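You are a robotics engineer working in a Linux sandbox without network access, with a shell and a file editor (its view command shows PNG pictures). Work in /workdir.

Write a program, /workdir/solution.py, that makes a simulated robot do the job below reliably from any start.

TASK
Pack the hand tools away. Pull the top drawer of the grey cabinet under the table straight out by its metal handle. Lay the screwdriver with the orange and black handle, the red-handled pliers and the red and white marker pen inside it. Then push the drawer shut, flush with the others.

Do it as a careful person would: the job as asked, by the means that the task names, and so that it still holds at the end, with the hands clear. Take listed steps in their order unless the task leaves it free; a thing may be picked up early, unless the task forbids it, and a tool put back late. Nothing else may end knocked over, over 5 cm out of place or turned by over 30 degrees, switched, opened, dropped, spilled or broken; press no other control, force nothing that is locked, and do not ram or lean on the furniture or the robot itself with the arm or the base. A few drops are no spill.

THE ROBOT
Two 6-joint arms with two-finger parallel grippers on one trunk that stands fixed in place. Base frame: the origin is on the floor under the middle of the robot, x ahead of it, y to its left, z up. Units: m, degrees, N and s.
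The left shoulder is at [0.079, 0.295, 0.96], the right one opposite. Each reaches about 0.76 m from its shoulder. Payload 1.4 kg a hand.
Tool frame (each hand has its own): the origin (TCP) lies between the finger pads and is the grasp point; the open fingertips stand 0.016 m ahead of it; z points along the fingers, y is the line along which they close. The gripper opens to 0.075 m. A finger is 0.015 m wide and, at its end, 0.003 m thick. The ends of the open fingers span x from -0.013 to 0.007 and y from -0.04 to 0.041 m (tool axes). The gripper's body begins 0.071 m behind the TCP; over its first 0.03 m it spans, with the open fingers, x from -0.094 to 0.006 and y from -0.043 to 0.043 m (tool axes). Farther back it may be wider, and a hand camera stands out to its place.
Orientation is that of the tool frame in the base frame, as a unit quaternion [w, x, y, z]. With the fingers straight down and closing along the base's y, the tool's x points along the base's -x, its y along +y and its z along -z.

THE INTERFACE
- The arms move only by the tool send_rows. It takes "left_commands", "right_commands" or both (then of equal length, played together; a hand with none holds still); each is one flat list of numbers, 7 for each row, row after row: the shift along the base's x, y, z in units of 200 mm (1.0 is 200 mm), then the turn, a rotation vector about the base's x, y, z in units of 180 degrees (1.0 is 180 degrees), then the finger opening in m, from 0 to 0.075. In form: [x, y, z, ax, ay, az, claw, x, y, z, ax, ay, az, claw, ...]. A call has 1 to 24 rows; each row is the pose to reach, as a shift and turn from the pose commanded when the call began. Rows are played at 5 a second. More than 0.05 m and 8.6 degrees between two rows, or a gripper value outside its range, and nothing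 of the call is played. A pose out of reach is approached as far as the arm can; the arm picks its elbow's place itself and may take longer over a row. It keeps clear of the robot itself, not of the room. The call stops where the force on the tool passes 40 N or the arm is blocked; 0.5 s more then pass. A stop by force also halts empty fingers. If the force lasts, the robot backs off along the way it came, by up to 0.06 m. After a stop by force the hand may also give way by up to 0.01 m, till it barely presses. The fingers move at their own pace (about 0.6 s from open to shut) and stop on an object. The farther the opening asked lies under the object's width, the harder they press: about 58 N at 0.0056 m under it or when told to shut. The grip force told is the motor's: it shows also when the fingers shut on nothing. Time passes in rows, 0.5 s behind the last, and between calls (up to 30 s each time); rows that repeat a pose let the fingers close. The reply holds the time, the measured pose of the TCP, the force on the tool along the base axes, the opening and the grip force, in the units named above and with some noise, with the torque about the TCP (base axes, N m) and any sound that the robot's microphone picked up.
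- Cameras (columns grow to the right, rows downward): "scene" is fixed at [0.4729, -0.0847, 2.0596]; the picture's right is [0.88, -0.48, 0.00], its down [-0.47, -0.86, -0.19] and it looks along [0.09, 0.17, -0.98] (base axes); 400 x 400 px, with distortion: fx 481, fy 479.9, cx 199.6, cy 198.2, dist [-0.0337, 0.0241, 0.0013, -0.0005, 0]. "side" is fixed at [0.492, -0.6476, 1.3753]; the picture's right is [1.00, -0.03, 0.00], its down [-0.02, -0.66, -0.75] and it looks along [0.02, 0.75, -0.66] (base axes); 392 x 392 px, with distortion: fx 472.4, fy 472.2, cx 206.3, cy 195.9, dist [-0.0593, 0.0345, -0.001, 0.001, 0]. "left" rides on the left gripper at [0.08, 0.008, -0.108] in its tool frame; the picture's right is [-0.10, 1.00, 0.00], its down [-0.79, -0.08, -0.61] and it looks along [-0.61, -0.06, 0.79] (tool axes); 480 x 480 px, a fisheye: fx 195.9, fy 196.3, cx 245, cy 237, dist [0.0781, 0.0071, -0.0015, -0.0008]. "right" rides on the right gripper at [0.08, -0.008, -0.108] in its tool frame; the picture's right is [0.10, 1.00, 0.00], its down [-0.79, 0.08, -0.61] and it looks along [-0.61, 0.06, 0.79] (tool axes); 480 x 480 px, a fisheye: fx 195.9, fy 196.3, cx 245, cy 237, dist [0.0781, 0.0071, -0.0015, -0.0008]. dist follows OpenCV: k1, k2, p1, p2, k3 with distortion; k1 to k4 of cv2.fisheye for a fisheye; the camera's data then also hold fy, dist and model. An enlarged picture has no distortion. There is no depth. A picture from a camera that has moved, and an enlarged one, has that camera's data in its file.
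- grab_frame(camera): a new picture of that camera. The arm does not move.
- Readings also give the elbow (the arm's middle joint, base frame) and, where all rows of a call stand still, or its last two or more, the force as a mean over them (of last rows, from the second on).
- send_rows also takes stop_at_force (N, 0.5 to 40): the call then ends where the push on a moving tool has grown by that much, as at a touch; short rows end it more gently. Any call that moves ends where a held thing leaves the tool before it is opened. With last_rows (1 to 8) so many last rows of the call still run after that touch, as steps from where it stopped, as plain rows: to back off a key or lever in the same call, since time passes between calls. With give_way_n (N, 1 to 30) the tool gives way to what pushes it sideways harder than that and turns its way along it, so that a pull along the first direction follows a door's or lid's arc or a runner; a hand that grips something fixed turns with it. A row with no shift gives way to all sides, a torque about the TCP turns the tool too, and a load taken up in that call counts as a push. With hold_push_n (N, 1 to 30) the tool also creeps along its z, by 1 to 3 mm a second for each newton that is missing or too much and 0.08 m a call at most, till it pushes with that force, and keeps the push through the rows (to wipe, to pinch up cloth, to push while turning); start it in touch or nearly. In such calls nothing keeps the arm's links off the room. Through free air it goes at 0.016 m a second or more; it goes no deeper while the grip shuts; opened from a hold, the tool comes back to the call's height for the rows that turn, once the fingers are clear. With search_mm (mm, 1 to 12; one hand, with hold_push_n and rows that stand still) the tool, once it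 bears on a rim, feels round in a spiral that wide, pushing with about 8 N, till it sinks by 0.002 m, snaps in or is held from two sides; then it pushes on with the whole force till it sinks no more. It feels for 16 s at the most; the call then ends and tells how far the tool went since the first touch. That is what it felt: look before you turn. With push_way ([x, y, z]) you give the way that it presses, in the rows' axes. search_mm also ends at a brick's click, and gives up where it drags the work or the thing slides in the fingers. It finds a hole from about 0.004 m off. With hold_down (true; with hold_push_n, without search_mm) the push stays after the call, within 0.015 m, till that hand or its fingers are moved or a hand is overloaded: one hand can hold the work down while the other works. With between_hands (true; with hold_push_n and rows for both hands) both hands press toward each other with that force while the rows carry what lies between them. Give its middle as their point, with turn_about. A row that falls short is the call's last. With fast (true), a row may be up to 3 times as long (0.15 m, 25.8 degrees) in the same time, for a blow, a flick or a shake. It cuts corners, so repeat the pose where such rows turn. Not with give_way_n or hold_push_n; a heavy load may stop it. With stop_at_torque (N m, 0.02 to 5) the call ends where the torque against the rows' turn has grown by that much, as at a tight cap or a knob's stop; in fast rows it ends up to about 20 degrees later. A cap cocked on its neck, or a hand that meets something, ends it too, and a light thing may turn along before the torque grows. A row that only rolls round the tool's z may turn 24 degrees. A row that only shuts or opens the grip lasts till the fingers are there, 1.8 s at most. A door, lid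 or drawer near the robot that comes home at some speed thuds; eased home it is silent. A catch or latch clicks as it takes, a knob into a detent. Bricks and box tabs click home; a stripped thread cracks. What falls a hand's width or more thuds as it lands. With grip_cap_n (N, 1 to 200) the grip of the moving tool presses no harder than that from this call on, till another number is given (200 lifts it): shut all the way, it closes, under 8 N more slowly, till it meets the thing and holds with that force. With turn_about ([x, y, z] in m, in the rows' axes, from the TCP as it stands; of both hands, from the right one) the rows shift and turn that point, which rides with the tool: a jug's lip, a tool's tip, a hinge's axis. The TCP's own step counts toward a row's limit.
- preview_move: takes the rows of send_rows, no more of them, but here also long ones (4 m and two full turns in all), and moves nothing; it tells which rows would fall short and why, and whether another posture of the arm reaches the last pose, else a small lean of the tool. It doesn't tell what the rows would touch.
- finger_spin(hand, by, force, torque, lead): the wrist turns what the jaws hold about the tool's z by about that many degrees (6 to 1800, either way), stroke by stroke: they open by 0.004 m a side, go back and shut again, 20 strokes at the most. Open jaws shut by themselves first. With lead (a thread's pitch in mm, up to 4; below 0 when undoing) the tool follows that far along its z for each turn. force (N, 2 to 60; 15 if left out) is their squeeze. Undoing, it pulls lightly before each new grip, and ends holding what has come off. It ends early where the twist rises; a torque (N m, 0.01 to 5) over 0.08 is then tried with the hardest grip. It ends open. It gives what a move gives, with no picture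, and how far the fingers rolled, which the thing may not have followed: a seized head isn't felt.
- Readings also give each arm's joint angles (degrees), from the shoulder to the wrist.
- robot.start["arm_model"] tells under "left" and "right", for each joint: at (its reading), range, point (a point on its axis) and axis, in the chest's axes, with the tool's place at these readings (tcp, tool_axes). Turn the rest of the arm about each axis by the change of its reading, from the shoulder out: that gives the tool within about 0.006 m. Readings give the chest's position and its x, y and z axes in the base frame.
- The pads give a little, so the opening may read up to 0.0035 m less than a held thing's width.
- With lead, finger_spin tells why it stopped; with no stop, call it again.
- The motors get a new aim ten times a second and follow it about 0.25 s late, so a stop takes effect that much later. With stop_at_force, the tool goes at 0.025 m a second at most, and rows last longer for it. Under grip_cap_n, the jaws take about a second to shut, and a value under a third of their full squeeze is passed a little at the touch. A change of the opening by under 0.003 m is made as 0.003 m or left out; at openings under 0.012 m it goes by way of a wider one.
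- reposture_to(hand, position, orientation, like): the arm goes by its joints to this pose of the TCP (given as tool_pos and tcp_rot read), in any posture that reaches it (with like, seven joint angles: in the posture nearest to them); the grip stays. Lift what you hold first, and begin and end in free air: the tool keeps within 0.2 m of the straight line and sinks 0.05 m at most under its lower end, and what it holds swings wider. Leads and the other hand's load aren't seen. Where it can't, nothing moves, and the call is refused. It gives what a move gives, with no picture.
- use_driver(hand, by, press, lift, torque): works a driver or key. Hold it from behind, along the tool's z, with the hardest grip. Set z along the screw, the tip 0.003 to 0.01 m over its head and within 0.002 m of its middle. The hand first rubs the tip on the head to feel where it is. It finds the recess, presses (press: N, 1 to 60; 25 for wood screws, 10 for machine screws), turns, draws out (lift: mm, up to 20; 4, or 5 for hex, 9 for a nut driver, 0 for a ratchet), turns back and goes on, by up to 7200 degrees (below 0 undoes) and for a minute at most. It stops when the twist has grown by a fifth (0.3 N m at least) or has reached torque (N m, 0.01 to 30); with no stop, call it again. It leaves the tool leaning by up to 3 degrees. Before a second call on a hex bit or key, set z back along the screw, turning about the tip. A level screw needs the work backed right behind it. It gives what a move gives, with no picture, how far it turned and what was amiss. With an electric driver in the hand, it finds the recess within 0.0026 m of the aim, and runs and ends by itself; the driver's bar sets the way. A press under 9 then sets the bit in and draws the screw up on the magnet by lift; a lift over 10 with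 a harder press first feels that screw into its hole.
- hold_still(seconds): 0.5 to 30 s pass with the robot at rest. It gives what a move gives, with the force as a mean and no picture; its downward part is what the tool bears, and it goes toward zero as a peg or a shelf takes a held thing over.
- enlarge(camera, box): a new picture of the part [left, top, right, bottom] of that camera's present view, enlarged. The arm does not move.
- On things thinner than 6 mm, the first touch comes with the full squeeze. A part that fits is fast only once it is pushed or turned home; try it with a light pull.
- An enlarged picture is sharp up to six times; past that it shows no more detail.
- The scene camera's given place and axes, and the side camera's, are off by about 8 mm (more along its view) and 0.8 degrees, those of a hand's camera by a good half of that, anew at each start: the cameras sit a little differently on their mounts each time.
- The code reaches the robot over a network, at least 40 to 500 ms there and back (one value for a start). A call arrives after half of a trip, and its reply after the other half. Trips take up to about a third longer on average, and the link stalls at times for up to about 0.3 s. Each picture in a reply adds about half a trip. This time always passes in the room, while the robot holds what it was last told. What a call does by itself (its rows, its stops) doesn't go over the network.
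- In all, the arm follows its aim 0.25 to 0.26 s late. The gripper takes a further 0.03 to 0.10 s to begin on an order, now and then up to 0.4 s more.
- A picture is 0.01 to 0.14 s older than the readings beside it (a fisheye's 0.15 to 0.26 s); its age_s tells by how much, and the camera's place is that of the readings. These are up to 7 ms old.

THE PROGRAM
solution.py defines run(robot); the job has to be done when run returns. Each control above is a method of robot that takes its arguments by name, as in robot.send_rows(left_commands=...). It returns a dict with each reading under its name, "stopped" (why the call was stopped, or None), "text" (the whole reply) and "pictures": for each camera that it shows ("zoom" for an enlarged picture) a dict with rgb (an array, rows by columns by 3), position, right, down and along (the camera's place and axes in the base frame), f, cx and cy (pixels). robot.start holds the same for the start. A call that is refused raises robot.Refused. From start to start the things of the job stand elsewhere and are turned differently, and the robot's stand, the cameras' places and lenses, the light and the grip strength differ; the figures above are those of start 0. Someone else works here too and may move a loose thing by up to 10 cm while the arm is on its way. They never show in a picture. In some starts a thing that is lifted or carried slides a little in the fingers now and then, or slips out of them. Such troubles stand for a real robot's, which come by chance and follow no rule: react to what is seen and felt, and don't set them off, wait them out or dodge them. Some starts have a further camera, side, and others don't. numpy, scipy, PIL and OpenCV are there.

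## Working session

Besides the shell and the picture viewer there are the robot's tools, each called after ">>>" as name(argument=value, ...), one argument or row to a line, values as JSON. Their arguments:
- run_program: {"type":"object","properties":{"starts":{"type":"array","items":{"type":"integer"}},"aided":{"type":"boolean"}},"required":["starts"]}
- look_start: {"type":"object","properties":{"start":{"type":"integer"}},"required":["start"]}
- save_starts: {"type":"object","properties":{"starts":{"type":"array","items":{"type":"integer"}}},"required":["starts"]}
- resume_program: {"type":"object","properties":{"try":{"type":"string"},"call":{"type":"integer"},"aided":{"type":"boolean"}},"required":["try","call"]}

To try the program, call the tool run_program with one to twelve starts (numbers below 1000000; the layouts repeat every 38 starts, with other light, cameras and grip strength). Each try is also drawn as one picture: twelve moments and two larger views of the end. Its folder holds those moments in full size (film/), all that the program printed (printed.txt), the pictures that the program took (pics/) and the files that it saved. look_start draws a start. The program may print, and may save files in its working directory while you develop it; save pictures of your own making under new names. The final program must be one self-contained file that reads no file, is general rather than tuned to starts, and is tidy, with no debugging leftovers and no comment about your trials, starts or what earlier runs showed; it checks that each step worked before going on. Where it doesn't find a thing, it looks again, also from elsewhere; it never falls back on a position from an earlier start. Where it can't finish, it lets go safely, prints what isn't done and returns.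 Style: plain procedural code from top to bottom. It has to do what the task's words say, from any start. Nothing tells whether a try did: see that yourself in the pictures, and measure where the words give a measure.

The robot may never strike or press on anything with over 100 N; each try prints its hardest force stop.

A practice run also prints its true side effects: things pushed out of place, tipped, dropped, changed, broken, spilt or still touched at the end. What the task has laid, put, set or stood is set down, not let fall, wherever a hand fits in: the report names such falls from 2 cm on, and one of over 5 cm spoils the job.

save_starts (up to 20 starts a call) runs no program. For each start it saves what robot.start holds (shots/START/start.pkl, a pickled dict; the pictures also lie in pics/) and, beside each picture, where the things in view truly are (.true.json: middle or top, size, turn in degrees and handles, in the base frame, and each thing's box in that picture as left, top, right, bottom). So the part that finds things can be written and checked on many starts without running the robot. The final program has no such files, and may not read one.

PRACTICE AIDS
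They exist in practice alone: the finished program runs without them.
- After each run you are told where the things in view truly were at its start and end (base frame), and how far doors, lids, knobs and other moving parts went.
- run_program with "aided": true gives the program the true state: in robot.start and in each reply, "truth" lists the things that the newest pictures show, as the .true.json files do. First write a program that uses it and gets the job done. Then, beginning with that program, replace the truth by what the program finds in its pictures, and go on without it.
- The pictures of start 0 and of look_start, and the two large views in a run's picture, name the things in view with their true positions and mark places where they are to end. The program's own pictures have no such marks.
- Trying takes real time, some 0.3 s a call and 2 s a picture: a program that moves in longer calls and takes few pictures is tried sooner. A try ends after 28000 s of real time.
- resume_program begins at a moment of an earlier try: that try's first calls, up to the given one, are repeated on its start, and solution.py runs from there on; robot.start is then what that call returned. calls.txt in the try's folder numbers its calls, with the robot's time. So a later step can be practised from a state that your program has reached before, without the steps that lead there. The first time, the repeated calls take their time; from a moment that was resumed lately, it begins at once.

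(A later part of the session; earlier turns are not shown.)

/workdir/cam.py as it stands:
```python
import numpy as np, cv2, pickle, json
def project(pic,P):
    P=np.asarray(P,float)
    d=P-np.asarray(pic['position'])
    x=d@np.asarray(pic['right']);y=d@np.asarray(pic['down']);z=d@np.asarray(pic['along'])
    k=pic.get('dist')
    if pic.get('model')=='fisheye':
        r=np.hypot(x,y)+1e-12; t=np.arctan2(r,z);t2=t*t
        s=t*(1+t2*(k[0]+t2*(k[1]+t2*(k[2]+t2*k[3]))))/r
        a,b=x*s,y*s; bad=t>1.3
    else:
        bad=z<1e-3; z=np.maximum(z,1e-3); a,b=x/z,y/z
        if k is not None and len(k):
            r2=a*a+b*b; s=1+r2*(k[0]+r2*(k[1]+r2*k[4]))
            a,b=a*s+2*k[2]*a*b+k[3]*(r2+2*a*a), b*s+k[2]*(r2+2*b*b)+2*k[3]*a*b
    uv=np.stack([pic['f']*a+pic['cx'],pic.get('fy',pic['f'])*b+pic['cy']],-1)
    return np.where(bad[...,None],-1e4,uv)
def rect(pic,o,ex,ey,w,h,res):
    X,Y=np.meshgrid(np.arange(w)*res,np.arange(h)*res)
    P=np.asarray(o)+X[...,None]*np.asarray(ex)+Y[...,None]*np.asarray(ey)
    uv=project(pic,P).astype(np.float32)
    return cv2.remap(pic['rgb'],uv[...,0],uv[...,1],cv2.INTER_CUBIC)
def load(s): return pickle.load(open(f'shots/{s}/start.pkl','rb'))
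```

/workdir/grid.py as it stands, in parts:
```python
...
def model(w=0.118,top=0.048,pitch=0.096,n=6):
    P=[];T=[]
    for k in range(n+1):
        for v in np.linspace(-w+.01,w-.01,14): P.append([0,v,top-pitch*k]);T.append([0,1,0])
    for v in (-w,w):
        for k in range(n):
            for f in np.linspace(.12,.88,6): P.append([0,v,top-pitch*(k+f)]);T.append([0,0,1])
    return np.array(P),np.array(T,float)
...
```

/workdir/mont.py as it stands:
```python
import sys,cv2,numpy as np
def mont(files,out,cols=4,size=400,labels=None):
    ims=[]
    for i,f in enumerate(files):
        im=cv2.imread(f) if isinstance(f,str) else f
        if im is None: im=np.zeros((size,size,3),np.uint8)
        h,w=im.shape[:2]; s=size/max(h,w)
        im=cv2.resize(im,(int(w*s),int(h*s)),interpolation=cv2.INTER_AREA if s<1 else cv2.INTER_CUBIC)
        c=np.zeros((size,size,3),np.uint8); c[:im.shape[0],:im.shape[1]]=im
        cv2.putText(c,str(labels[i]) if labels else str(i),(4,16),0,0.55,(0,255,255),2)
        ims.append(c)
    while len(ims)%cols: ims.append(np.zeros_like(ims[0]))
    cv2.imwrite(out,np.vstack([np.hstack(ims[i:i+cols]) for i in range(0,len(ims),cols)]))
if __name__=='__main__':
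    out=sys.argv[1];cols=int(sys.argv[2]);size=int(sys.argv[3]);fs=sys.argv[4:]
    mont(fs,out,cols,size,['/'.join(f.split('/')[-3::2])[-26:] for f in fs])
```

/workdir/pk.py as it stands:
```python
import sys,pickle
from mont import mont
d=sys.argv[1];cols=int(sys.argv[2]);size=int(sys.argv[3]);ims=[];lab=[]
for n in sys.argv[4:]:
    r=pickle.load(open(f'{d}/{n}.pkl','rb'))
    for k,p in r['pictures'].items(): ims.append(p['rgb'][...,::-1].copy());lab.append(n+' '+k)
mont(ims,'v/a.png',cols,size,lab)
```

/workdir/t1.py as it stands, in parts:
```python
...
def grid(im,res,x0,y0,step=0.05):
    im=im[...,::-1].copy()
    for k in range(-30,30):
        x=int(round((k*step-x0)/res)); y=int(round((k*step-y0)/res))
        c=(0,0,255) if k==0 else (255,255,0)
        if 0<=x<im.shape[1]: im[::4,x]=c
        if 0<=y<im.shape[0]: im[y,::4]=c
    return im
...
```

View /workdir/v/a.png

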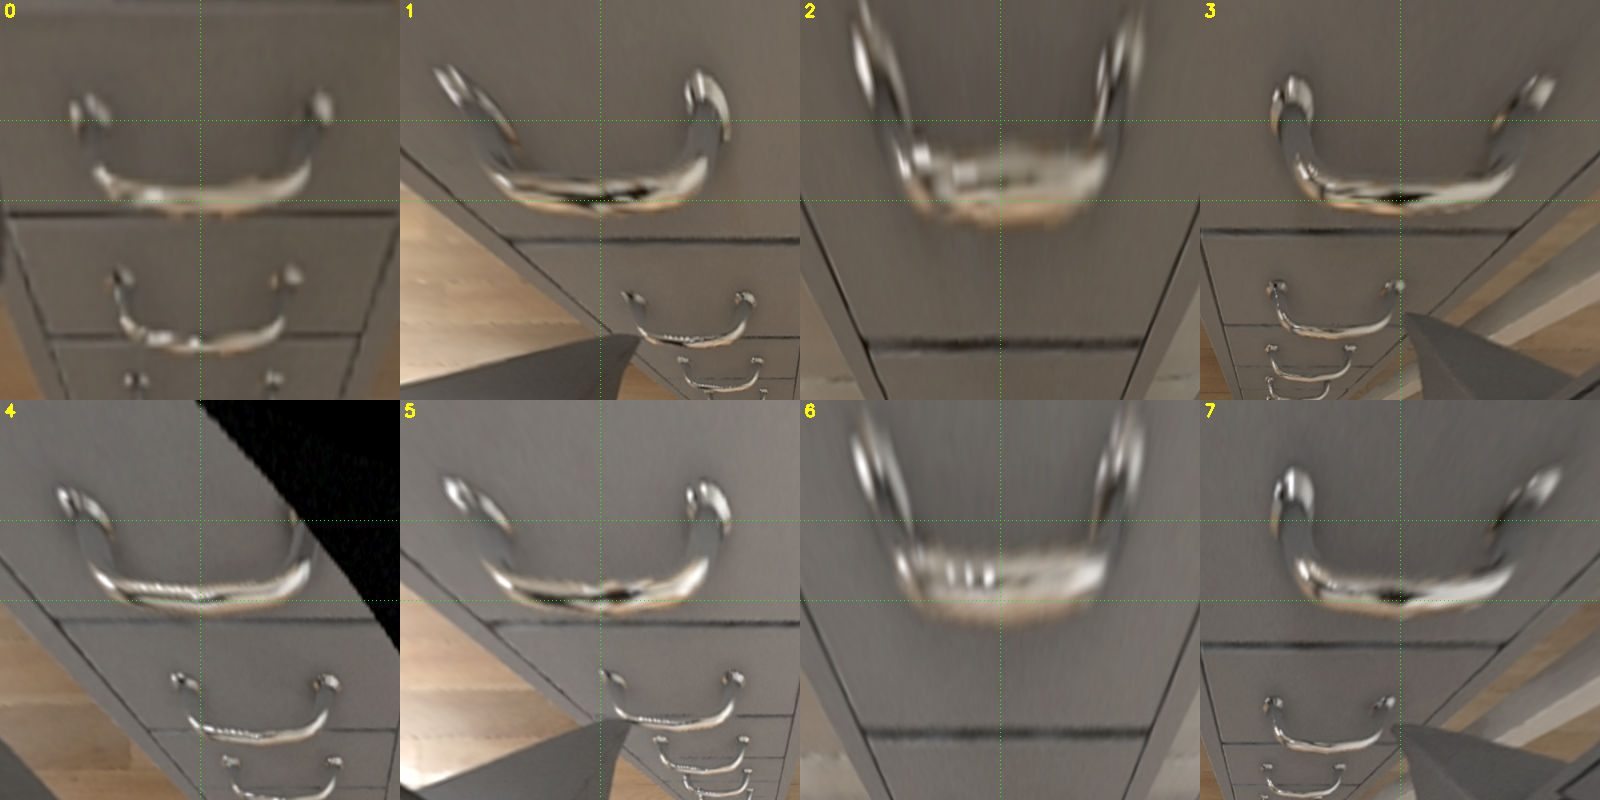

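```bash
cd /workdir; cat > exp/base.py <<'E'
import numpy as np, cv2, pickle, time, os, sys
sys.path.insert(0,'/workdir')
from scipy.spatial.transform import Rotation as Ro
np.set_printoptions(precision=4,suppress=True,linewidth=200)
UP=np.array([0,0,1.]); out=np.array([-1,-1,0])/2**.5; lat=np.array([1,-1,0])/2**.5;A=np.array([out,lat,UP]).T
S={};AIM={}
def log(*a):
    with open('log.txt','a') as f: print(*a,file=f)
def pose(h,r=None):
    r=r or S['r']; q=list(r[h+'_tcp_rot'])
    return np.array(r[h+'_tool_pos']),Ro.from_quat(q[1:]+q[:1]).as_matrix()
def down(yaw,tilt=0,az=None):
    c,s=np.cos(np.radians(yaw)),np.sin(np.radians(yaw))
    R=np.array([[-c,-s,0],[-s,c,0],[0,0,-1.]]).T
    a=np.radians(yaw if az is None else az)
    return Ro.from_rotvec(np.radians(tilt)*np.array([np.sin(a),-np.cos(a),0])).as_matrix()@R
def move(h,p=None,R=None,g=None,step=0.04,ang=8,hold=0,quiet=False,**kw):
    p0,R0=AIM[h]
    if g is not None: S[h]=g
    g=S.get(h,0.075)
    d=np.zeros(3) if p is None else np.array(p)-p0
    w=np.zeros(3) if R is None else np.degrees(Ro.from_matrix(R@R0.T).as_rotvec())
    n=int(max(1,np.ceil(np.linalg.norm(d)/step),np.ceil(np.linalg.norm(w)/ang)))
    k=0
    while k<n:
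        m=min(24-hold,n-k)
        rows=[]
        for i in list(range(1,m+1))+[m]*(hold if k+m==n else 0): rows+=list(d*i/n/0.2)+list(w*i/n/180)+[g]
        S['r']=r=S['robot'].send_rows(**{h+'_commands':[float(x) for x in rows]},**kw); k+=m
        if r['stopped']: break
    p1,R1=pose(h)
    AIM[h]=(p1,R1) if r['stopped'] else (p0+d,R0 if R is None else R)
    extra={k:v for k,v in r.items() if k not in S['robot'].start and 'mean' not in k and 'allow' not in k}
    if not quiet: log(h[0],r['clock'],'pos',p1,'err',((p1-p0-d)@A*1000).round(1),np.degrees(Ro.from_matrix(R1@(R0 if R is None else R).T).as_rotvec()@A).round(1),'F',(np.array(r[h+'_force'])@A).round(1),'gap',r[h+'_finger_gap'],r[h+'_grip_force'],'q',np.delete(r[h+'_joint angles'],2).round().astype(int),r['stopped'] or '',extra or '')
    return r
def settle(h,p,n=1):
    for _ in range(n): move(h,AIM[h][0]+p-pose(h)[0])
def keep(name,r):
    pickle.dump(r,open(name+'.pkl','wb'))
def grab(c,name):
    r=S['robot'].grab_frame(camera=c); r['read']=S['r']; keep(name,r); return r['pictures'][c]
def zoom(c,box,name):
    r=S['robot'].enlarge(camera=c,box=box); r['read']=S['r']; keep(name,r); return r['pictures']['zoom']
def init(robot):
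    S['robot']=robot;S['r']=robot.start
    for h in ('left','right'): AIM[h]=pose(h)
def truth(name,r=None):
    for t in (r or S['r'])['truth']:
        if t['name']==name: return t
E
cat > exp/e3.py <<'E'
def run(robot):
    import grid
    init(robot)
    H=np.array(truth('top drawer')['handles'][0])
    move('left',[0.2,0.55,1.0],down(60))
    keep('H',H)
    move('right',H+0.2*out+[0,0,0.35],down(0,10,45))
    move('right',H+0.14*out+[0,0,0.1],down(-45,30,45))
    R=down(-45,52,45)
    move('right',H-0.06*R[:,2],R,g=0.045,hold=2)
    pic=grab('right','a');p=pose('right')[0]
    x,n,*_=grid.fit(pic,p,H-0.042*out,A,mod=grid.model(0.117,0.046))
    G=Ro.from_rotvec(x[:3]).apply(H-p)+p+x[3:]
    log('fit',n,np.degrees(x[:3]@A),(G-H)@A*1000)
    move('right',G,step=0.015);settle('right',G)
    grab('right','b');grab('side','bs')
    move('right',g=0,hold=2)
    grab('right','c')
    G=AIM['right'][0]
    for d in np.arange(1,11)*0.03:
        r=move('right',G+d*out,down(-45,52-min(1,d/0.27)*45,45),step=0.015)
        log('   drawer',d,(truth('top drawer') or {}).get('now'))
        if r['stopped']: break
    grab('right','d');grab('side','ds');grab('scene','dc')
    move('right',g=0.035,hold=2)
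    move('right',AIM['right'][0]+0.1*UP)
    grab('right','e');grab('side','es')
    move('right',H+0.17*out+0.2*UP,down(45,10),g=0.075)
    grab('right','f')
    move('right',H+0.17*out+0.08*UP,down(45,10))
    grab('right','g')
    move('right',H+0.17*out+0.01*UP,down(45,0))
    grab('right','h');grab('side','hs')
    for k in range(12):
        r=move('right',AIM['right'][0]-0.005*UP)
        if pose('right')[0][2]-AIM['right'][0][2]>0.018: break
    grab('right','i');grab('side','is')
    for k in range(6):
        r=move('right',AIM['right'][0]+0.005*UP)
    move('right',H+0.17*out+0.01*UP,down(45,0))
    r=move('right',H+0.17*out-0.06*UP,step=0.005,stop_at_force=6);log(r['text'])
    move('right',AIM['right'][0]+0.05*UP)
    move('right',H+0.17*out+0.3*UP,down(45,0))
    move('right',[0.32,-0.42,1.0],down(-10))
    grab('scene','j');grab('side','js')
E
cat exp/base.py exp/e3.py > solution.py
```

```text
(no output)
```

>>> run_program(
  starts=[8,37],
  aided=true,
)

```text
start 8: the program ran to its end; ended at 61 s after 60 calls; force stops 0; side effects: none; picture: runs/005_start8/film.png
truly, at the start (base frame, m): top drawer middle [0.621, 0.098, 0.537], slid to 0.0 (shut 0.0, open 0.315); cross screwdriver middle [0.432, 0.207, 0.775], turned 144.0 degrees; pliers middle [0.636, 0.451, 0.768], turned 127.0 degrees; marker pen middle [0.63, 0.002, 0.769], turned 65.0 degrees; parts brush middle [0.594, 0.368, 0.768], turned -37.0 degrees; scorched armature middle [0.436, 0.552, 0.768], turned -53.0 degrees; rear wheelset middle [0.49, 0.554, 0.769], turned -70.0 degrees; split tyre middle [0.417, 0.58, 0.767], turned -45.0 degrees; parts tray middle [0.456, 0.569, 0.767], turned -45.0 degrees; sponge middle [0.735, 0.255, 0.776]
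truly, at the end (base frame, m): top drawer middle [0.428, -0.095, 0.537], slid to 0.2722 (shut 0.0, open 0.315); cross screwdriver middle [0.432, 0.207, 0.775], turned 144.0 degrees; top drawer inside top [0.48, -0.043, 0.516], turned -45.0 degrees; pliers middle [0.636, 0.451, 0.768], turned 127.0 degrees; marker pen middle [0.63, 0.002, 0.769], turned 65.0 degrees; motor armature middle [0.287, 0.717, 0.765], turned -120.0 degrees; motor armature middle [0.296, 0.714, 0.765], turned -150.0 degrees; motor armature middle [0.3, 0.724, 0.769], turned -56.0 degrees; parts box lid middle [0.27, 0.763, 0.786], turned to 6.8 degrees (shut 0.0, open 172.0); split tyre middle [0.417, 0.58, 0.767], turned -45.0 degrees; brush holder middle [0.312, 0.731, 0.769], turned -45.0 degrees; scorched armature middle [0.436, 0.552, 0.768], turned -53.0 degrees; body clip middle [0.319, 0.745, 0.769], turned -45.0 degrees; parts box middle [0.27, 0.761, 0.77], turned -45.0 degrees; chipped motor magnet middle [0.437, 0.614, 0.768], turned -45.0 degrees; parts tray middle [0.456, 0.569, 0.767], turned -45.0 degrees
truly, parts that move: top drawer slides from 0 (shut) to 315 (open) mm: 0 at the start, 0 to 272.2 on the way, 272.2 at the end; parts box lid turns from 0 (shut) to 172 (open) degrees: 6.8 at the start, 6.8 to 6.8 on the way, 6.8 at the end; second drawer slides from 0 (shut) to 315 (open) mm: 0 at the start, 0 to 0 on the way, 0 at the end; third drawer slides from 0 (shut) to 315 (open) mm: 0 at the start, 0 to 0 on the way, 0 at the end; parts box latch turns from 0 (shut) to 110 (open) degrees: 13 at the start, 13 to 13 on the way, 13 at the end

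start 37: the program ran to its end; ended at 60 s after 55 calls; force stops 2, the hardest at 48 N; side effects: none; picture: runs/005_start37/film.png
truly, at the start (base frame, m): top drawer middle [0.515, 0.133, 0.537], slid to 0.0 (shut 0.0, open 0.315); cross screwdriver middle [0.288, 0.3, 0.775], turned -52.0 degrees; pliers middle [0.576, 0.446, 0.768], turned 139.0 degrees; marker pen middle [0.587, 0.025, 0.769], turned 85.0 degrees; parts brush middle [0.488, 0.403, 0.768], turned -37.0 degrees; sponge middle [0.629, 0.29, 0.776]; scorched armature middle [0.33, 0.588, 0.768], turned -53.0 degrees; rear wheelset middle [0.384, 0.589, 0.769], turned -70.0 degrees; parts tray middle [0.35, 0.605, 0.767], turned -45.0 degrees; split tyre middle [0.311, 0.615, 0.767], turned -45.0 degrees; motor armature middle [0.359, 0.625, 0.768], turned -25.0 degrees
truly, at the end (base frame, m): top drawer middle [0.515, 0.133, 0.537], slid to 0.0 (shut 0.0, open 0.315); cross screwdriver middle [0.288, 0.3, 0.775], turned -52.0 degrees; pliers middle [0.576, 0.446, 0.768], turned 139.0 degrees; marker pen middle [0.587, 0.025, 0.769], turned 85.0 degrees; split tyre middle [0.311, 0.615, 0.767], turned -45.0 degrees; scorched armature middle [0.33, 0.588, 0.768], turned -53.0 degrees; chipped motor magnet middle [0.331, 0.649, 0.768], turned -45.0 degrees; parts tray middle [0.35, 0.605, 0.767], turned -45.0 degrees; motor armature middle [0.359, 0.625, 0.768], turned -25.0 degrees; rear wheelset middle [0.384, 0.589, 0.769], turned -70.0 degrees; parts box latch middle [0.138, 0.774, 0.782], turned to 13.0 degrees (shut 0.0, open 110.0); parts box lid middle [0.164, 0.798, 0.786], turned to 6.8 degrees (shut 0.0, open 172.0); slot car chassis middle [0.178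, 0.793, 0.771], turned -45.0 degrees; parts box middle [0.164, 0.797, 0.77], turned -45.0 degrees; gauss meter button middle [0.424, 0.725, 0.787], slid to -0.0 (shut 0.0, open 0.003); gauss meter middle [0.438, 0.764, 0.772], turned -45.0 degrees
truly, parts that move: top drawer slides from 0 (shut) to 315 (open) mm: 0 at the start, 0 to 0 on the way, 0 at the end; parts box latch turns from 0 (shut) to 110 (open) degrees: 13 at the start, 13 to 13 on the way, 13 at the end; parts box lid turns from 0 (shut) to 172 (open) degrees: 6.8 at the start, 6.8 to 6.8 on the way, 6.8 at the end; second drawer slides from 0 (shut) to 315 (open) mm: 0 at the start, 0 to 0 on the way, 0 at the end; gauss meter button slides from 0 (shut) to 3 (open) mm: -0 at the start, -0 to -0 on the way, -0 at the end
```

```bash
cd /workdir; grep -v "^left_\|^right_\|^chest" runs/005_start8/log.txt | cut -c1-260; head -14 runs/005_start37/log.txt | cut -c1-400;  python3 pk.py runs/005_start8 4 400 b bs c ds e f g h is j js dc
```

```text
l 2.7 pos [0.1994 0.5489 1.0007] err [1.2 0.4 0.7] [-0.6  0.4  0. ] F [-0.1  0.8  1. ] gap 0.0751 0.0 q [-60  12  86  81  90   0]  
r 4.2 pos [ 0.3689 -0.1554  0.907 ] err [-0.9  0.9  5. ] [ 0.4  0.3 -0.3] F [-0.6  0.1  2.3] gap 0.0751 0.1 q [ 20  17 101  52  86  21]  
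r 6.3 pos [ 0.4086 -0.114   0.6537] err [ 1.7 -0.3  1.7] [ 0.2 -0.6  0.2] F [ 2.5 -1.6  2.8] gap 0.0751 0.1 q [ 17  56 123 -25  77  65]  
r 8.0 pos [ 0.4813 -0.0485  0.593 ] err [-3.3  4.8  4.1] [ 0.3 -0.2 -0.2] F [ 2.3 -0.6  3.9] gap 0.0449 0.1 q [ 20  83 101 -53  71  74]  
fit 125 [-0.3907  0.0972 -0.6431] [-2.5095  2.3344  4.6974]
r 10.1 pos [ 0.5159 -0.0146  0.5632] err [-1.9  3.   6.5] [0.4 0.8 0.3] F [ 4.6 -1.9  6.9] gap 0.0449 0.0 q [ 22  92  82 -45  72  75]  
r 11.0 pos [ 0.5109 -0.0144  0.5547] err [-0.5  2.3  4.5] [0.1 0.2 0.4] F [ 2.3 -0.3  4.2] gap 0.0449 0.1 q [ 22  94  81 -45  72  75]  
r 13.3 pos [ 0.5119 -0.0138  0.5553] err [-1.6  2.5  5.1] [1.9 0.9 1.6] F [4.5 0.4 3.9] gap 0.0116 54.6 q [ 23  94  81 -46  72  74]  
r 14.8 pos [ 0.4991 -0.0298  0.5557] err [-11.3   4.8   5.5] [3.1 2.9 0.5] F [-5.4  0.7 -2.8] gap 0.0116 54.9 q [ 22  90  88 -46  74  72]  
   drawer 0.03 0.0197
r 16.1 pos [ 0.479  -0.0501  0.5549] err [-12.7   4.9   4.7] [3.5 3.2 0.9] F [-3.7 -0.1 -0.9] gap 0.0116 54.7 q [ 21  87  94 -45  75  70]  
   drawer 0.06 0.0484
r 17.2 pos [ 0.4583 -0.0711  0.5543] err [-13.2   5.2   4.1] [3.6 3.5 1.6] F [-3.4 -0.3 -1. ] gap 0.0116 55.1 q [ 20  84 100 -42  76  67]  
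   drawer 0.09 0.0779
r 18.3 pos [ 0.4388 -0.0908  0.554 ] err [-15.5   5.3   3.8] [4.  4.1 2.1] F [-3.3 -0.4 -1.5] gap 0.0116 55.4 q [ 19  81 105 -40  77  64]  
   drawer 0.12 0.1057
r 19.6 pos [ 0.4198 -0.11    0.5531] err [-18.5   5.4   2.9] [4.2 4.4 2.6] F [-4.1 -0.4 -0.5] gap 0.0116 54.8 q [ 18  78 109 -37  78  62]  
   drawer 0.15 0.1319
r 20.8 pos [ 0.3999 -0.1302  0.5526] err [-20.1   5.7   2.4] [3.6 4.5 3.5] F [-3.3 -2.  -0.8] gap 0.0116 54.9 q [ 16  76 113 -33  79  59]  
   drawer 0.18 0.1596
r 21.9 pos [ 0.3798 -0.1499  0.5522] err [-22.    5.4   2. ] [3.1 4.9 3.8] F [-2.4 -1.6 -0.4] gap 0.0119 54.9 q [ 15  75 116 -30  81  57]  
   drawer 0.21 0.186
r 23.0 pos [ 0.3594 -0.169   0.5522] err [-24.1   4.5   2. ] [2.4 5.5 4.3] F [-3.6 -2.6  0. ] gap 0.0119 54.5 q [ 13  73 118 -27  82  55]  
   drawer 0.24 0.2115
r 24.4 pos [ 0.3423 -0.1863  0.5525] err [-29.7   4.6   2.3] [1.9 6.7 4.6] F [-2.1 -3.6  0.4] gap 0.0119 55.2 q [ 12  72 120 -25  83  53]  
   drawer 0.27 0.2347
r 25.5 pos [ 0.3173 -0.211   0.5525] err [-24.6   4.4   2.3] [1.5 5.9 4.7] F [-3.3 -2.8  0.2] gap 0.0119 55.8 q [  8  72 126 -29  83  49]  
   drawer 0.3 0.2692
r 28.0 pos [ 0.3093 -0.2181  0.5518] err [-13.9   3.7   1.6] [0.2 3.5 0.4] F [-1.6 -0.1 -2.9] gap 0.0351 1.3 q [  6  72 126 -27  84  52]  
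r 29.3 pos [ 0.2968 -0.2237  0.6484] err [-1.1 -1.1 -1.8] [-0.4  0.3  0.3] F [-0.8  0.6 -3.6] gap 0.0348 0.1 q [  7  48 138 -12  85  52]  
r 33.2 pos [ 0.3859 -0.1363  0.7477] err [ 3.5 -0.6 -4.3] [-0.4 -0.9 -0.4] F [ 1.8 -0.2 -1.7] gap 0.0748 0.0 q [ 27  39 108  24  87 -17]  
r 34.8 pos [ 0.3903 -0.1336  0.6365] err [-1.5  0.6  4.5] [-0.2  0.  -0.2] F [ 3.  -0.5  2.8] gap 0.0748 0.0 q [ 27  58 105   7  87 -17]  
r 36.3 pos [ 0.3923 -0.1339  0.5648] err [-2.7  2.3  2.8] [-0.1  0.7 -0.1] F [ 5.  -1.3  4.6] gap 0.0748 0.1 q [ 28  77  85  18  90 -17]  
r 37.8 pos [ 0.3919 -0.1334  0.5592] err [-2.8  1.6  2.2] [-0.2  0.4 -0.1] F [ 4.6 -1.1  4.5] gap 0.0748 0.0 q [ 28  78  84  18  90 -16]  
r 38.7 pos [ 0.3904 -0.1342  0.5545] err [-1.1  1.1  2.5] [-0.3  0.2 -0.1] F [ 3.2 -0.6  3.4] gap 0.0748 0.0 q [ 28  79  83  18  90 -16]  
r 39.7 pos [ 0.3904 -0.1344  0.55  ] err [-1.   1.3  3. ] [-0.3  0.2 -0.1] F [ 3.  -0.4  2.9] gap 0.0748 0.2 q [ 28  80  82  18  90 -16]  
r 40.6 pos [ 0.3903 -0.1342  0.5452] err [-1.1  1.1  3.2] [-0.3  0.2 -0.1] F [ 5.6 -1.3  5.7] gap 0.0748 0.0 q [ 28  81  82  17  90 -16]  
r 41.5 pos [ 0.3902 -0.1341  0.5407] err [-1.1  0.9  3.7] [-0.3  0.1 -0.1] F [ 2.9 -0.6  3.6] gap 0.0748 0.0 q [ 28  82  81  17  90 -16]  
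r 42.4 pos [ 0.3902 -0.1342  0.5362] err [-1.   1.   4.2] [-0.3  0.2 -0.1] F [ 5.7 -1.2  5.4] gap 0.0748 0.0 q [ 28  83  80  17  90 -16]  
r 43.3 pos [ 0.3905 -0.1341  0.5358] err [-1.3  1.1  8.8] [-0.4 -0.3 -0.1] F [ 4.  -0.1  5.3] gap 0.0748 0.0 q [ 28  83  79  18  90 -16]  
r 44.3 pos [ 0.3907 -0.1339  0.535 ] err [-1.6  1.1 13. ] [-0.5 -0.7 -0.1] F [ 4.9 -0.9  7.6] gap 0.0748 0.1 q [ 28  84  78  19  90 -16]  
r 45.2 pos [ 0.3907 -0.1337  0.5345] err [-1.7  1.  17.5] [-0.7 -1.1  0. ] F [ 5.7 -1.1 12.8] gap 0.0748 0.1 q [ 28  84  77  20  90 -16]  
r 46.1 pos [ 0.3908 -0.1337  0.5343] err [-1.8  1.1 22.3] [-1.  -1.7 -0.1] F [ 5.2 -1.  15. ] gap 0.0748 0.0 q [ 28  85  76  21  90 -16]  
r 47.6 pos [ 0.391  -0.1334  0.5347] err [-2.1  1.  17.7] [-0.9 -1.6 -0.1] F [-3.   1.   8.6] gap 0.0748 0.0 q [ 28  85  76  21  90 -16]  
r 48.6 pos [ 0.3911 -0.1332  0.5353] err [-2.3  0.9 13.3] [-0.8 -1.3  0. ] F [-5.   1.1  4.1] gap 0.0748 0.1 q [ 28  84  77  20  90 -16]  
r 49.5 pos [ 0.3909 -0.1332  0.5356] err [-2.2  0.8  8.6] [-0.6 -0.8  0. ] F [-3.   1.7  3.5] gap 0.0748 0.1 q [ 28  84  78  19  90 -16]  
r 50.4 pos [ 0.3909 -0.1335  0.536 ] err [-2.  1.  4.] [-0.4  0.  -0.1] F [-4.1  3.  -1.3] gap 0.0748 0.1 q [ 28  83  79  18  90 -16]  
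r 51.3 pos [ 0.3887 -0.1346  0.5363] err [ 0.3  0.2 -0.7] [-0.6 -0.1  0. ] F [-3.5  2.5 -2.1] gap 0.0748 0.1 q [ 28  83  80  17  90 -16]  
r 52.2 pos [ 0.384  -0.1379  0.5368] err [ 6.  -0.8 -5.2] [-0.7 -0.7 -0.1] F [-2.2  0.8 -3.2] gap 0.0748 0.1 q [ 28  82  81  17  90 -16]  
r 53.2 pos [ 0.3865 -0.1363  0.557 ] err [ 3.1 -0.1 -5. ] [-0.4 -0.1 -0.1] F [-3.   1.1 -3.7] gap 0.0748 0.1 q [ 28  78  85  17  90 -16]  
r 54.5 pos [ 0.3891 -0.135   0.5568] err [ 0.3  0.8 64.8] [-0.4  0.3 -0.1] F [-0.5  0.2 -0.6] gap 0.0748 0.1 q [ 28  78  84  17  90 -16] stopped in row 3 (right hand): the force on the tool changed by as much as was asked; the commanded pose now lies on the ro
clock: 54.5
right joints allow a turn about the tool's z of: [140.0, -100.0]
stopped in row 3 (right hand): the force on the tool changed by as much as was asked; the commanded pose now lies on the row's line, as far along as the tool got
r 55.6 pos [ 0.3874 -0.1358  0.6029] err [ 1.8 -0.6 -3.9] [ 0.2 -0.4  0. ] F [-3.7  1.4 -3. ] gap 0.0748 0.0 q [ 28  70  90  20  90 -16]  
r 57.8 pos [ 0.3868 -0.1352  0.8478] err [ 2.1 -0.7 -4.2] [-0.1 -0.8  0. ] F [ 5.5 -1.  -1.6] gap 0.0748 0.0 q [ 29  36  88  57  90 -16]  
r 60.4 pos [ 0.3198 -0.4198  1.0019] err [ 0.  -0.3  1.9] [ 0.  -0.6  0. ] F [ 2.3 -7.1 -4.6] gap 0.0748 0.0 q [-22  13  85  82  90 -12]  
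l 2.7 pos [0.2003 0.5512 1.0007] err [-1.1 -0.6  0.7] [-0.7  0.3 -0.1] F [-1.3  1.4  0. ] gap 0.075 0.0 q [-60  13  86  81  91   0]  
r 4.2 pos [ 0.2625 -0.1217  0.9016] err [ 0.3  1.6 -0.4] [ 0.2 -0.4 -0. ] F [-5.   0.4  1. ] gap 0.075 0.1 q [ 35   1 121  48  88  35]  
r 5.8 pos [ 0.2865 -0.0952  0.7666] err [ 24.5  -0.2 114.6] [ 7.2 -7.9 19.2] F [ 0.2 -1.1  1.6] gap 0.075 0.1 q [ 32  19 143  -3  83  57]  {'right hand out of reach, approached as far as the arm can': "row 4 (row 4: the arm would meet the robot's body; short by 0.005 m and 1.0 degrees)"}
r 7.6 pos [ 0.3515 -0.0352  0.702 ] err [ 28.9   3.3 113.1] [14.1 -8.5 14.9] F [1.4 1.1 2.6] gap 0.0449 0.0 q [ 32  48 138 -48  80  60]  
fit 89 [-2.6645 -0.3906 -0.4965] [-2.9321 -7.614  -4.4057]
r 10.0 pos [0.3793 0.0051 0.6677] err [ 30.9   2.1 120.1] [14.1 -7.8 14.6] F [18.  -2.1 14.7] gap 0.0447 0.0 q [ 36  58 125 -46  82  63]  
r 11.1 pos [0.3819 0.0049 0.655 ] err [ 60.2   6.2 227.5] [15.  -7.1 13.8] F [-4.4  0.7 -6.1] gap 0.0449 0.1 q [ 36  62 124 -50  83  63] stopped in row 2 (right hand): the force on the tool passed its limit at 48 N (the readings are from after the stop); the commanded pose is now the measured one {'stops so far': '1, the hardest at 48 N', 'stopped in row 2 (right hand)': 'the force on the tool pas
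r 13.6 pos [0.3808 0.0042 0.6596] err [ 1.3 -0.3  4.6] [-0.2  0.5  0. ] F [ 0.2 -0.1 -2.6] gap 0.0 43.3 q [ 36  61 125 -50  83  63]  {'stops so far': '1, the hardest at 48 N'}
r 15.4 pos [ 0.3639 -0.0127  0.6663] err [-4.8 -0.3 11.3] [0.7 1.4 0.3] F [-0.9 -0.4  1.9] gap 0.0 42.9 q [ 34  63 133 -64  82  82]  {'stops so far': '1, the hardest at 48 N'}
   drawer 0.03 0.0
r 16.8 pos [ 0.3382 -0.0356  0.6607] err [-0.5 -2.3  5.7] [0.3 0.8 0.1] F [ 0.7 -0.3 -5.3] gap 0.0 43.3 q [ 34  61 138 -62  83  82]  {'stops so far': '1, the hardest at 48 N'}
   drawer 0.06 0.0
r 18.0 pos [ 0.3161 -0.0561  0.6604] err [-0.3 -3.4  5.4] [-0.   1.   0.2] F [-0.9  0.5 -6. ] gap 0.0 43.3 q [ 33  58 143 -58  83  80]  {'stops so far': '1, the hardest at 48 N'}
   drawer 0.09 0.0
```

View /workdir/v/a.png

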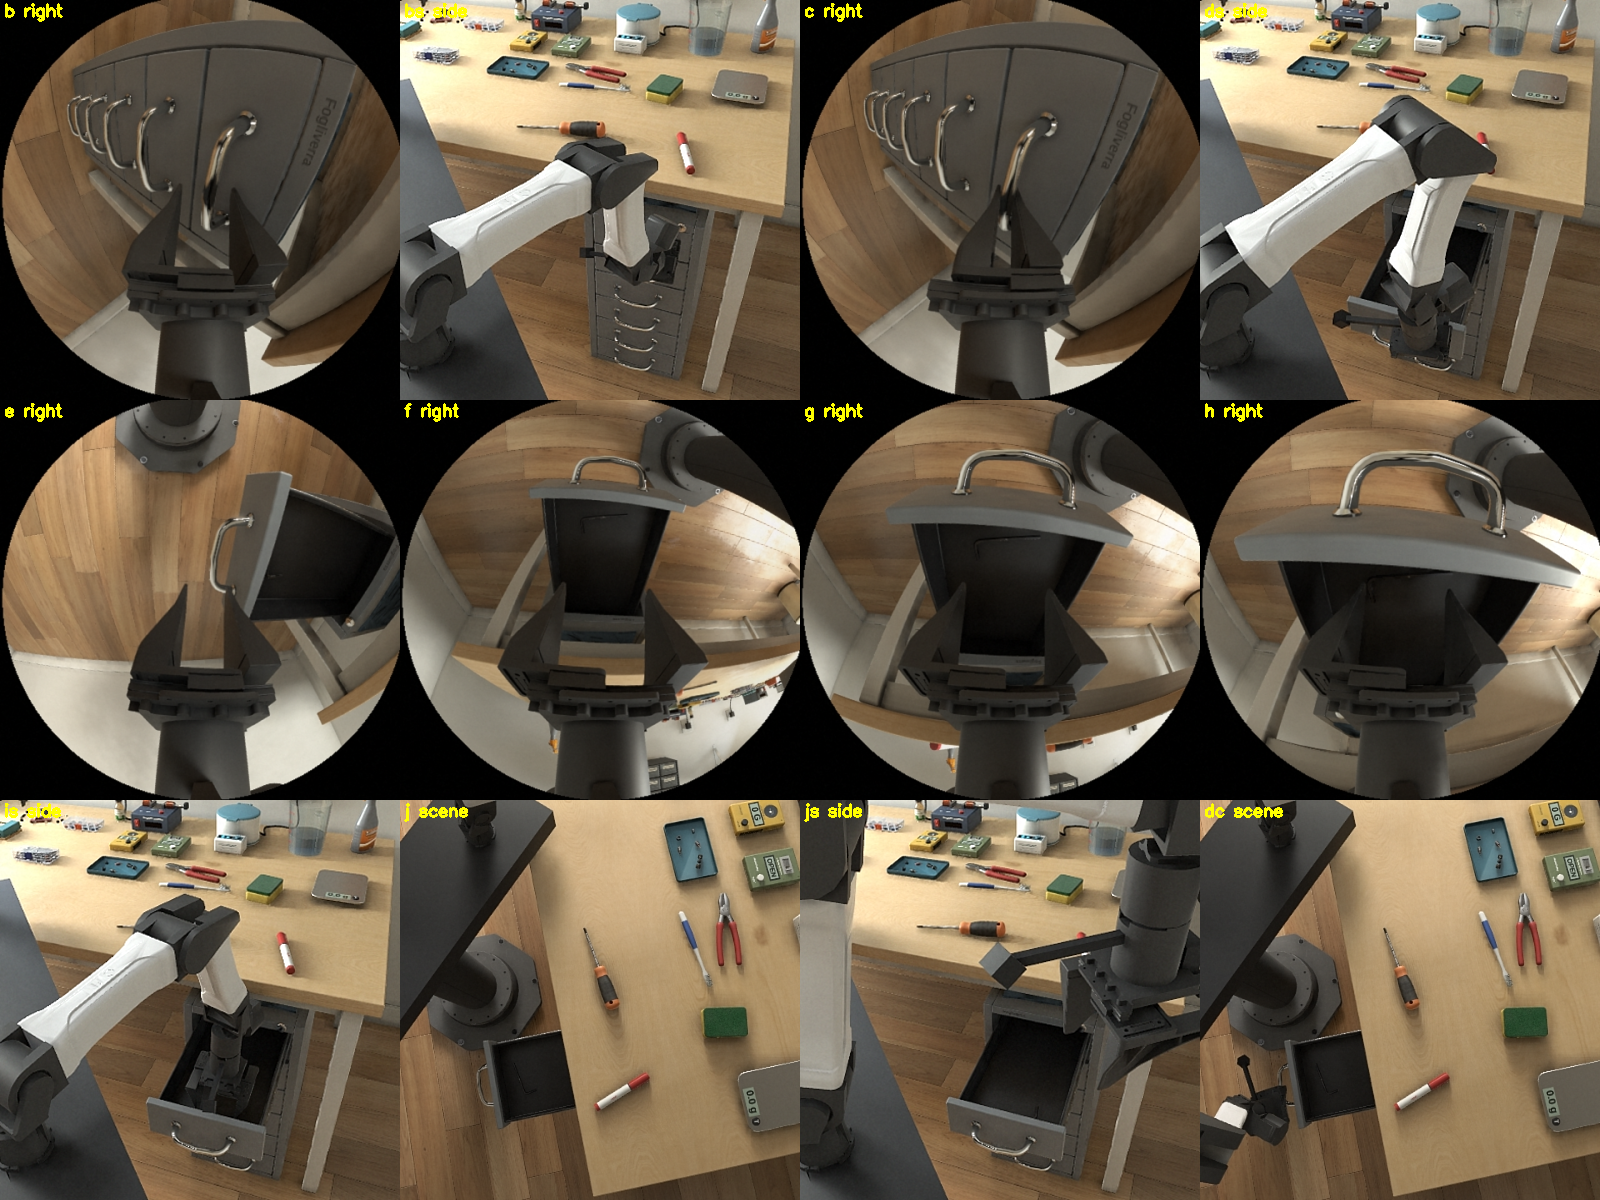

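```bash
cd /workdir; cat > t4.py <<'E'
from cam import *; from mont import mont
out=np.array([-1,-1,0])/2**.5; lat=np.array([1,-1,0])/2**.5;UP=np.array([0,0,1.])
d='runs/005_start8/';L=lambda n:pickle.load(open(d+n+'.pkl','rb'))
seen=set()
for n in 'e f g h j js dc'.split():
    for t in L(n)['truth']:
        if ('drawer' in t['name'] or 'key' in t['name']) and t['name'] not in seen: print(n,t);seen.add(t['name'])
H=L('H')
def grid(im,res,x0,y0,step=0.05,gam=0.55):
    im=(255*(im[...,::-1]/255.)**gam).astype(np.uint8).copy()
    for k in range(-30,30):
        x=int(round((k*step-x0)/res)); y=int(round((k*step-y0)/res))
        c=(0,0,255) if k==0 else (255,255,0)
        if 0<=x<im.shape[1]: im[::4,x]=c
        if 0<=y<im.shape[0]: im[y,::4]=c
    return im
ims=[]
for n,c,z in (('j','scene',0.58),('js','side',0.58),('j','scene',0.516)):
    p=L(n)['pictures'][c];O=H.copy();O[2]=z; print((p['position']-H)@np.array([out,lat,UP]).T)
    ims.append(grid(rect(p,O-0.2*lat-0.1*out,lat,out,533,533,0.00075),0.00075,-0.2,-0.1))
for s,c in ((37,'scene'),(21,'scene'),(37,'side')):
    p=load(s)['pictures'][c]
    ims.append(grid(rect(p,[0.5,0.533,0.893],[0,-1,0],[-1,0,0],533,533,0.002),0.002,-0.533,-0.5,gam=0.8))
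mont(ims,'v/a.png',3,533)
E
python3 t4.py
```

```text
e {'name': 'top drawer', 'centre': [0.428, -0.095, 0.537], 'handles': [[0.317, -0.207, 0.552]], 'moves': 'slides', 'axis': [-0.71, -0.71, 0.0], 'now': 0.2722, 'shut_open': [0.0, 0.315]}
e {'name': 'top drawer inside', 'top': [0.48, -0.043, 0.516], 'size': [0.2, 0.342], 'yaw': -45.0}
e {'name': 'hex key', 'centre': [0.402, -0.121, 0.518], 'size': [0.095, 0.036, 0.005], 'yaw': -35.0, 'tilt': 0, 'foot_top_z': [0.515, 0.52], 'handles': [[0.386, -0.128, 0.518]]}
[-0.07000357  0.00268701  1.1662    ]
[0.75002816 0.1801001  0.7795    ]
[-0.07000357  0.00268701  1.1662    ]
```

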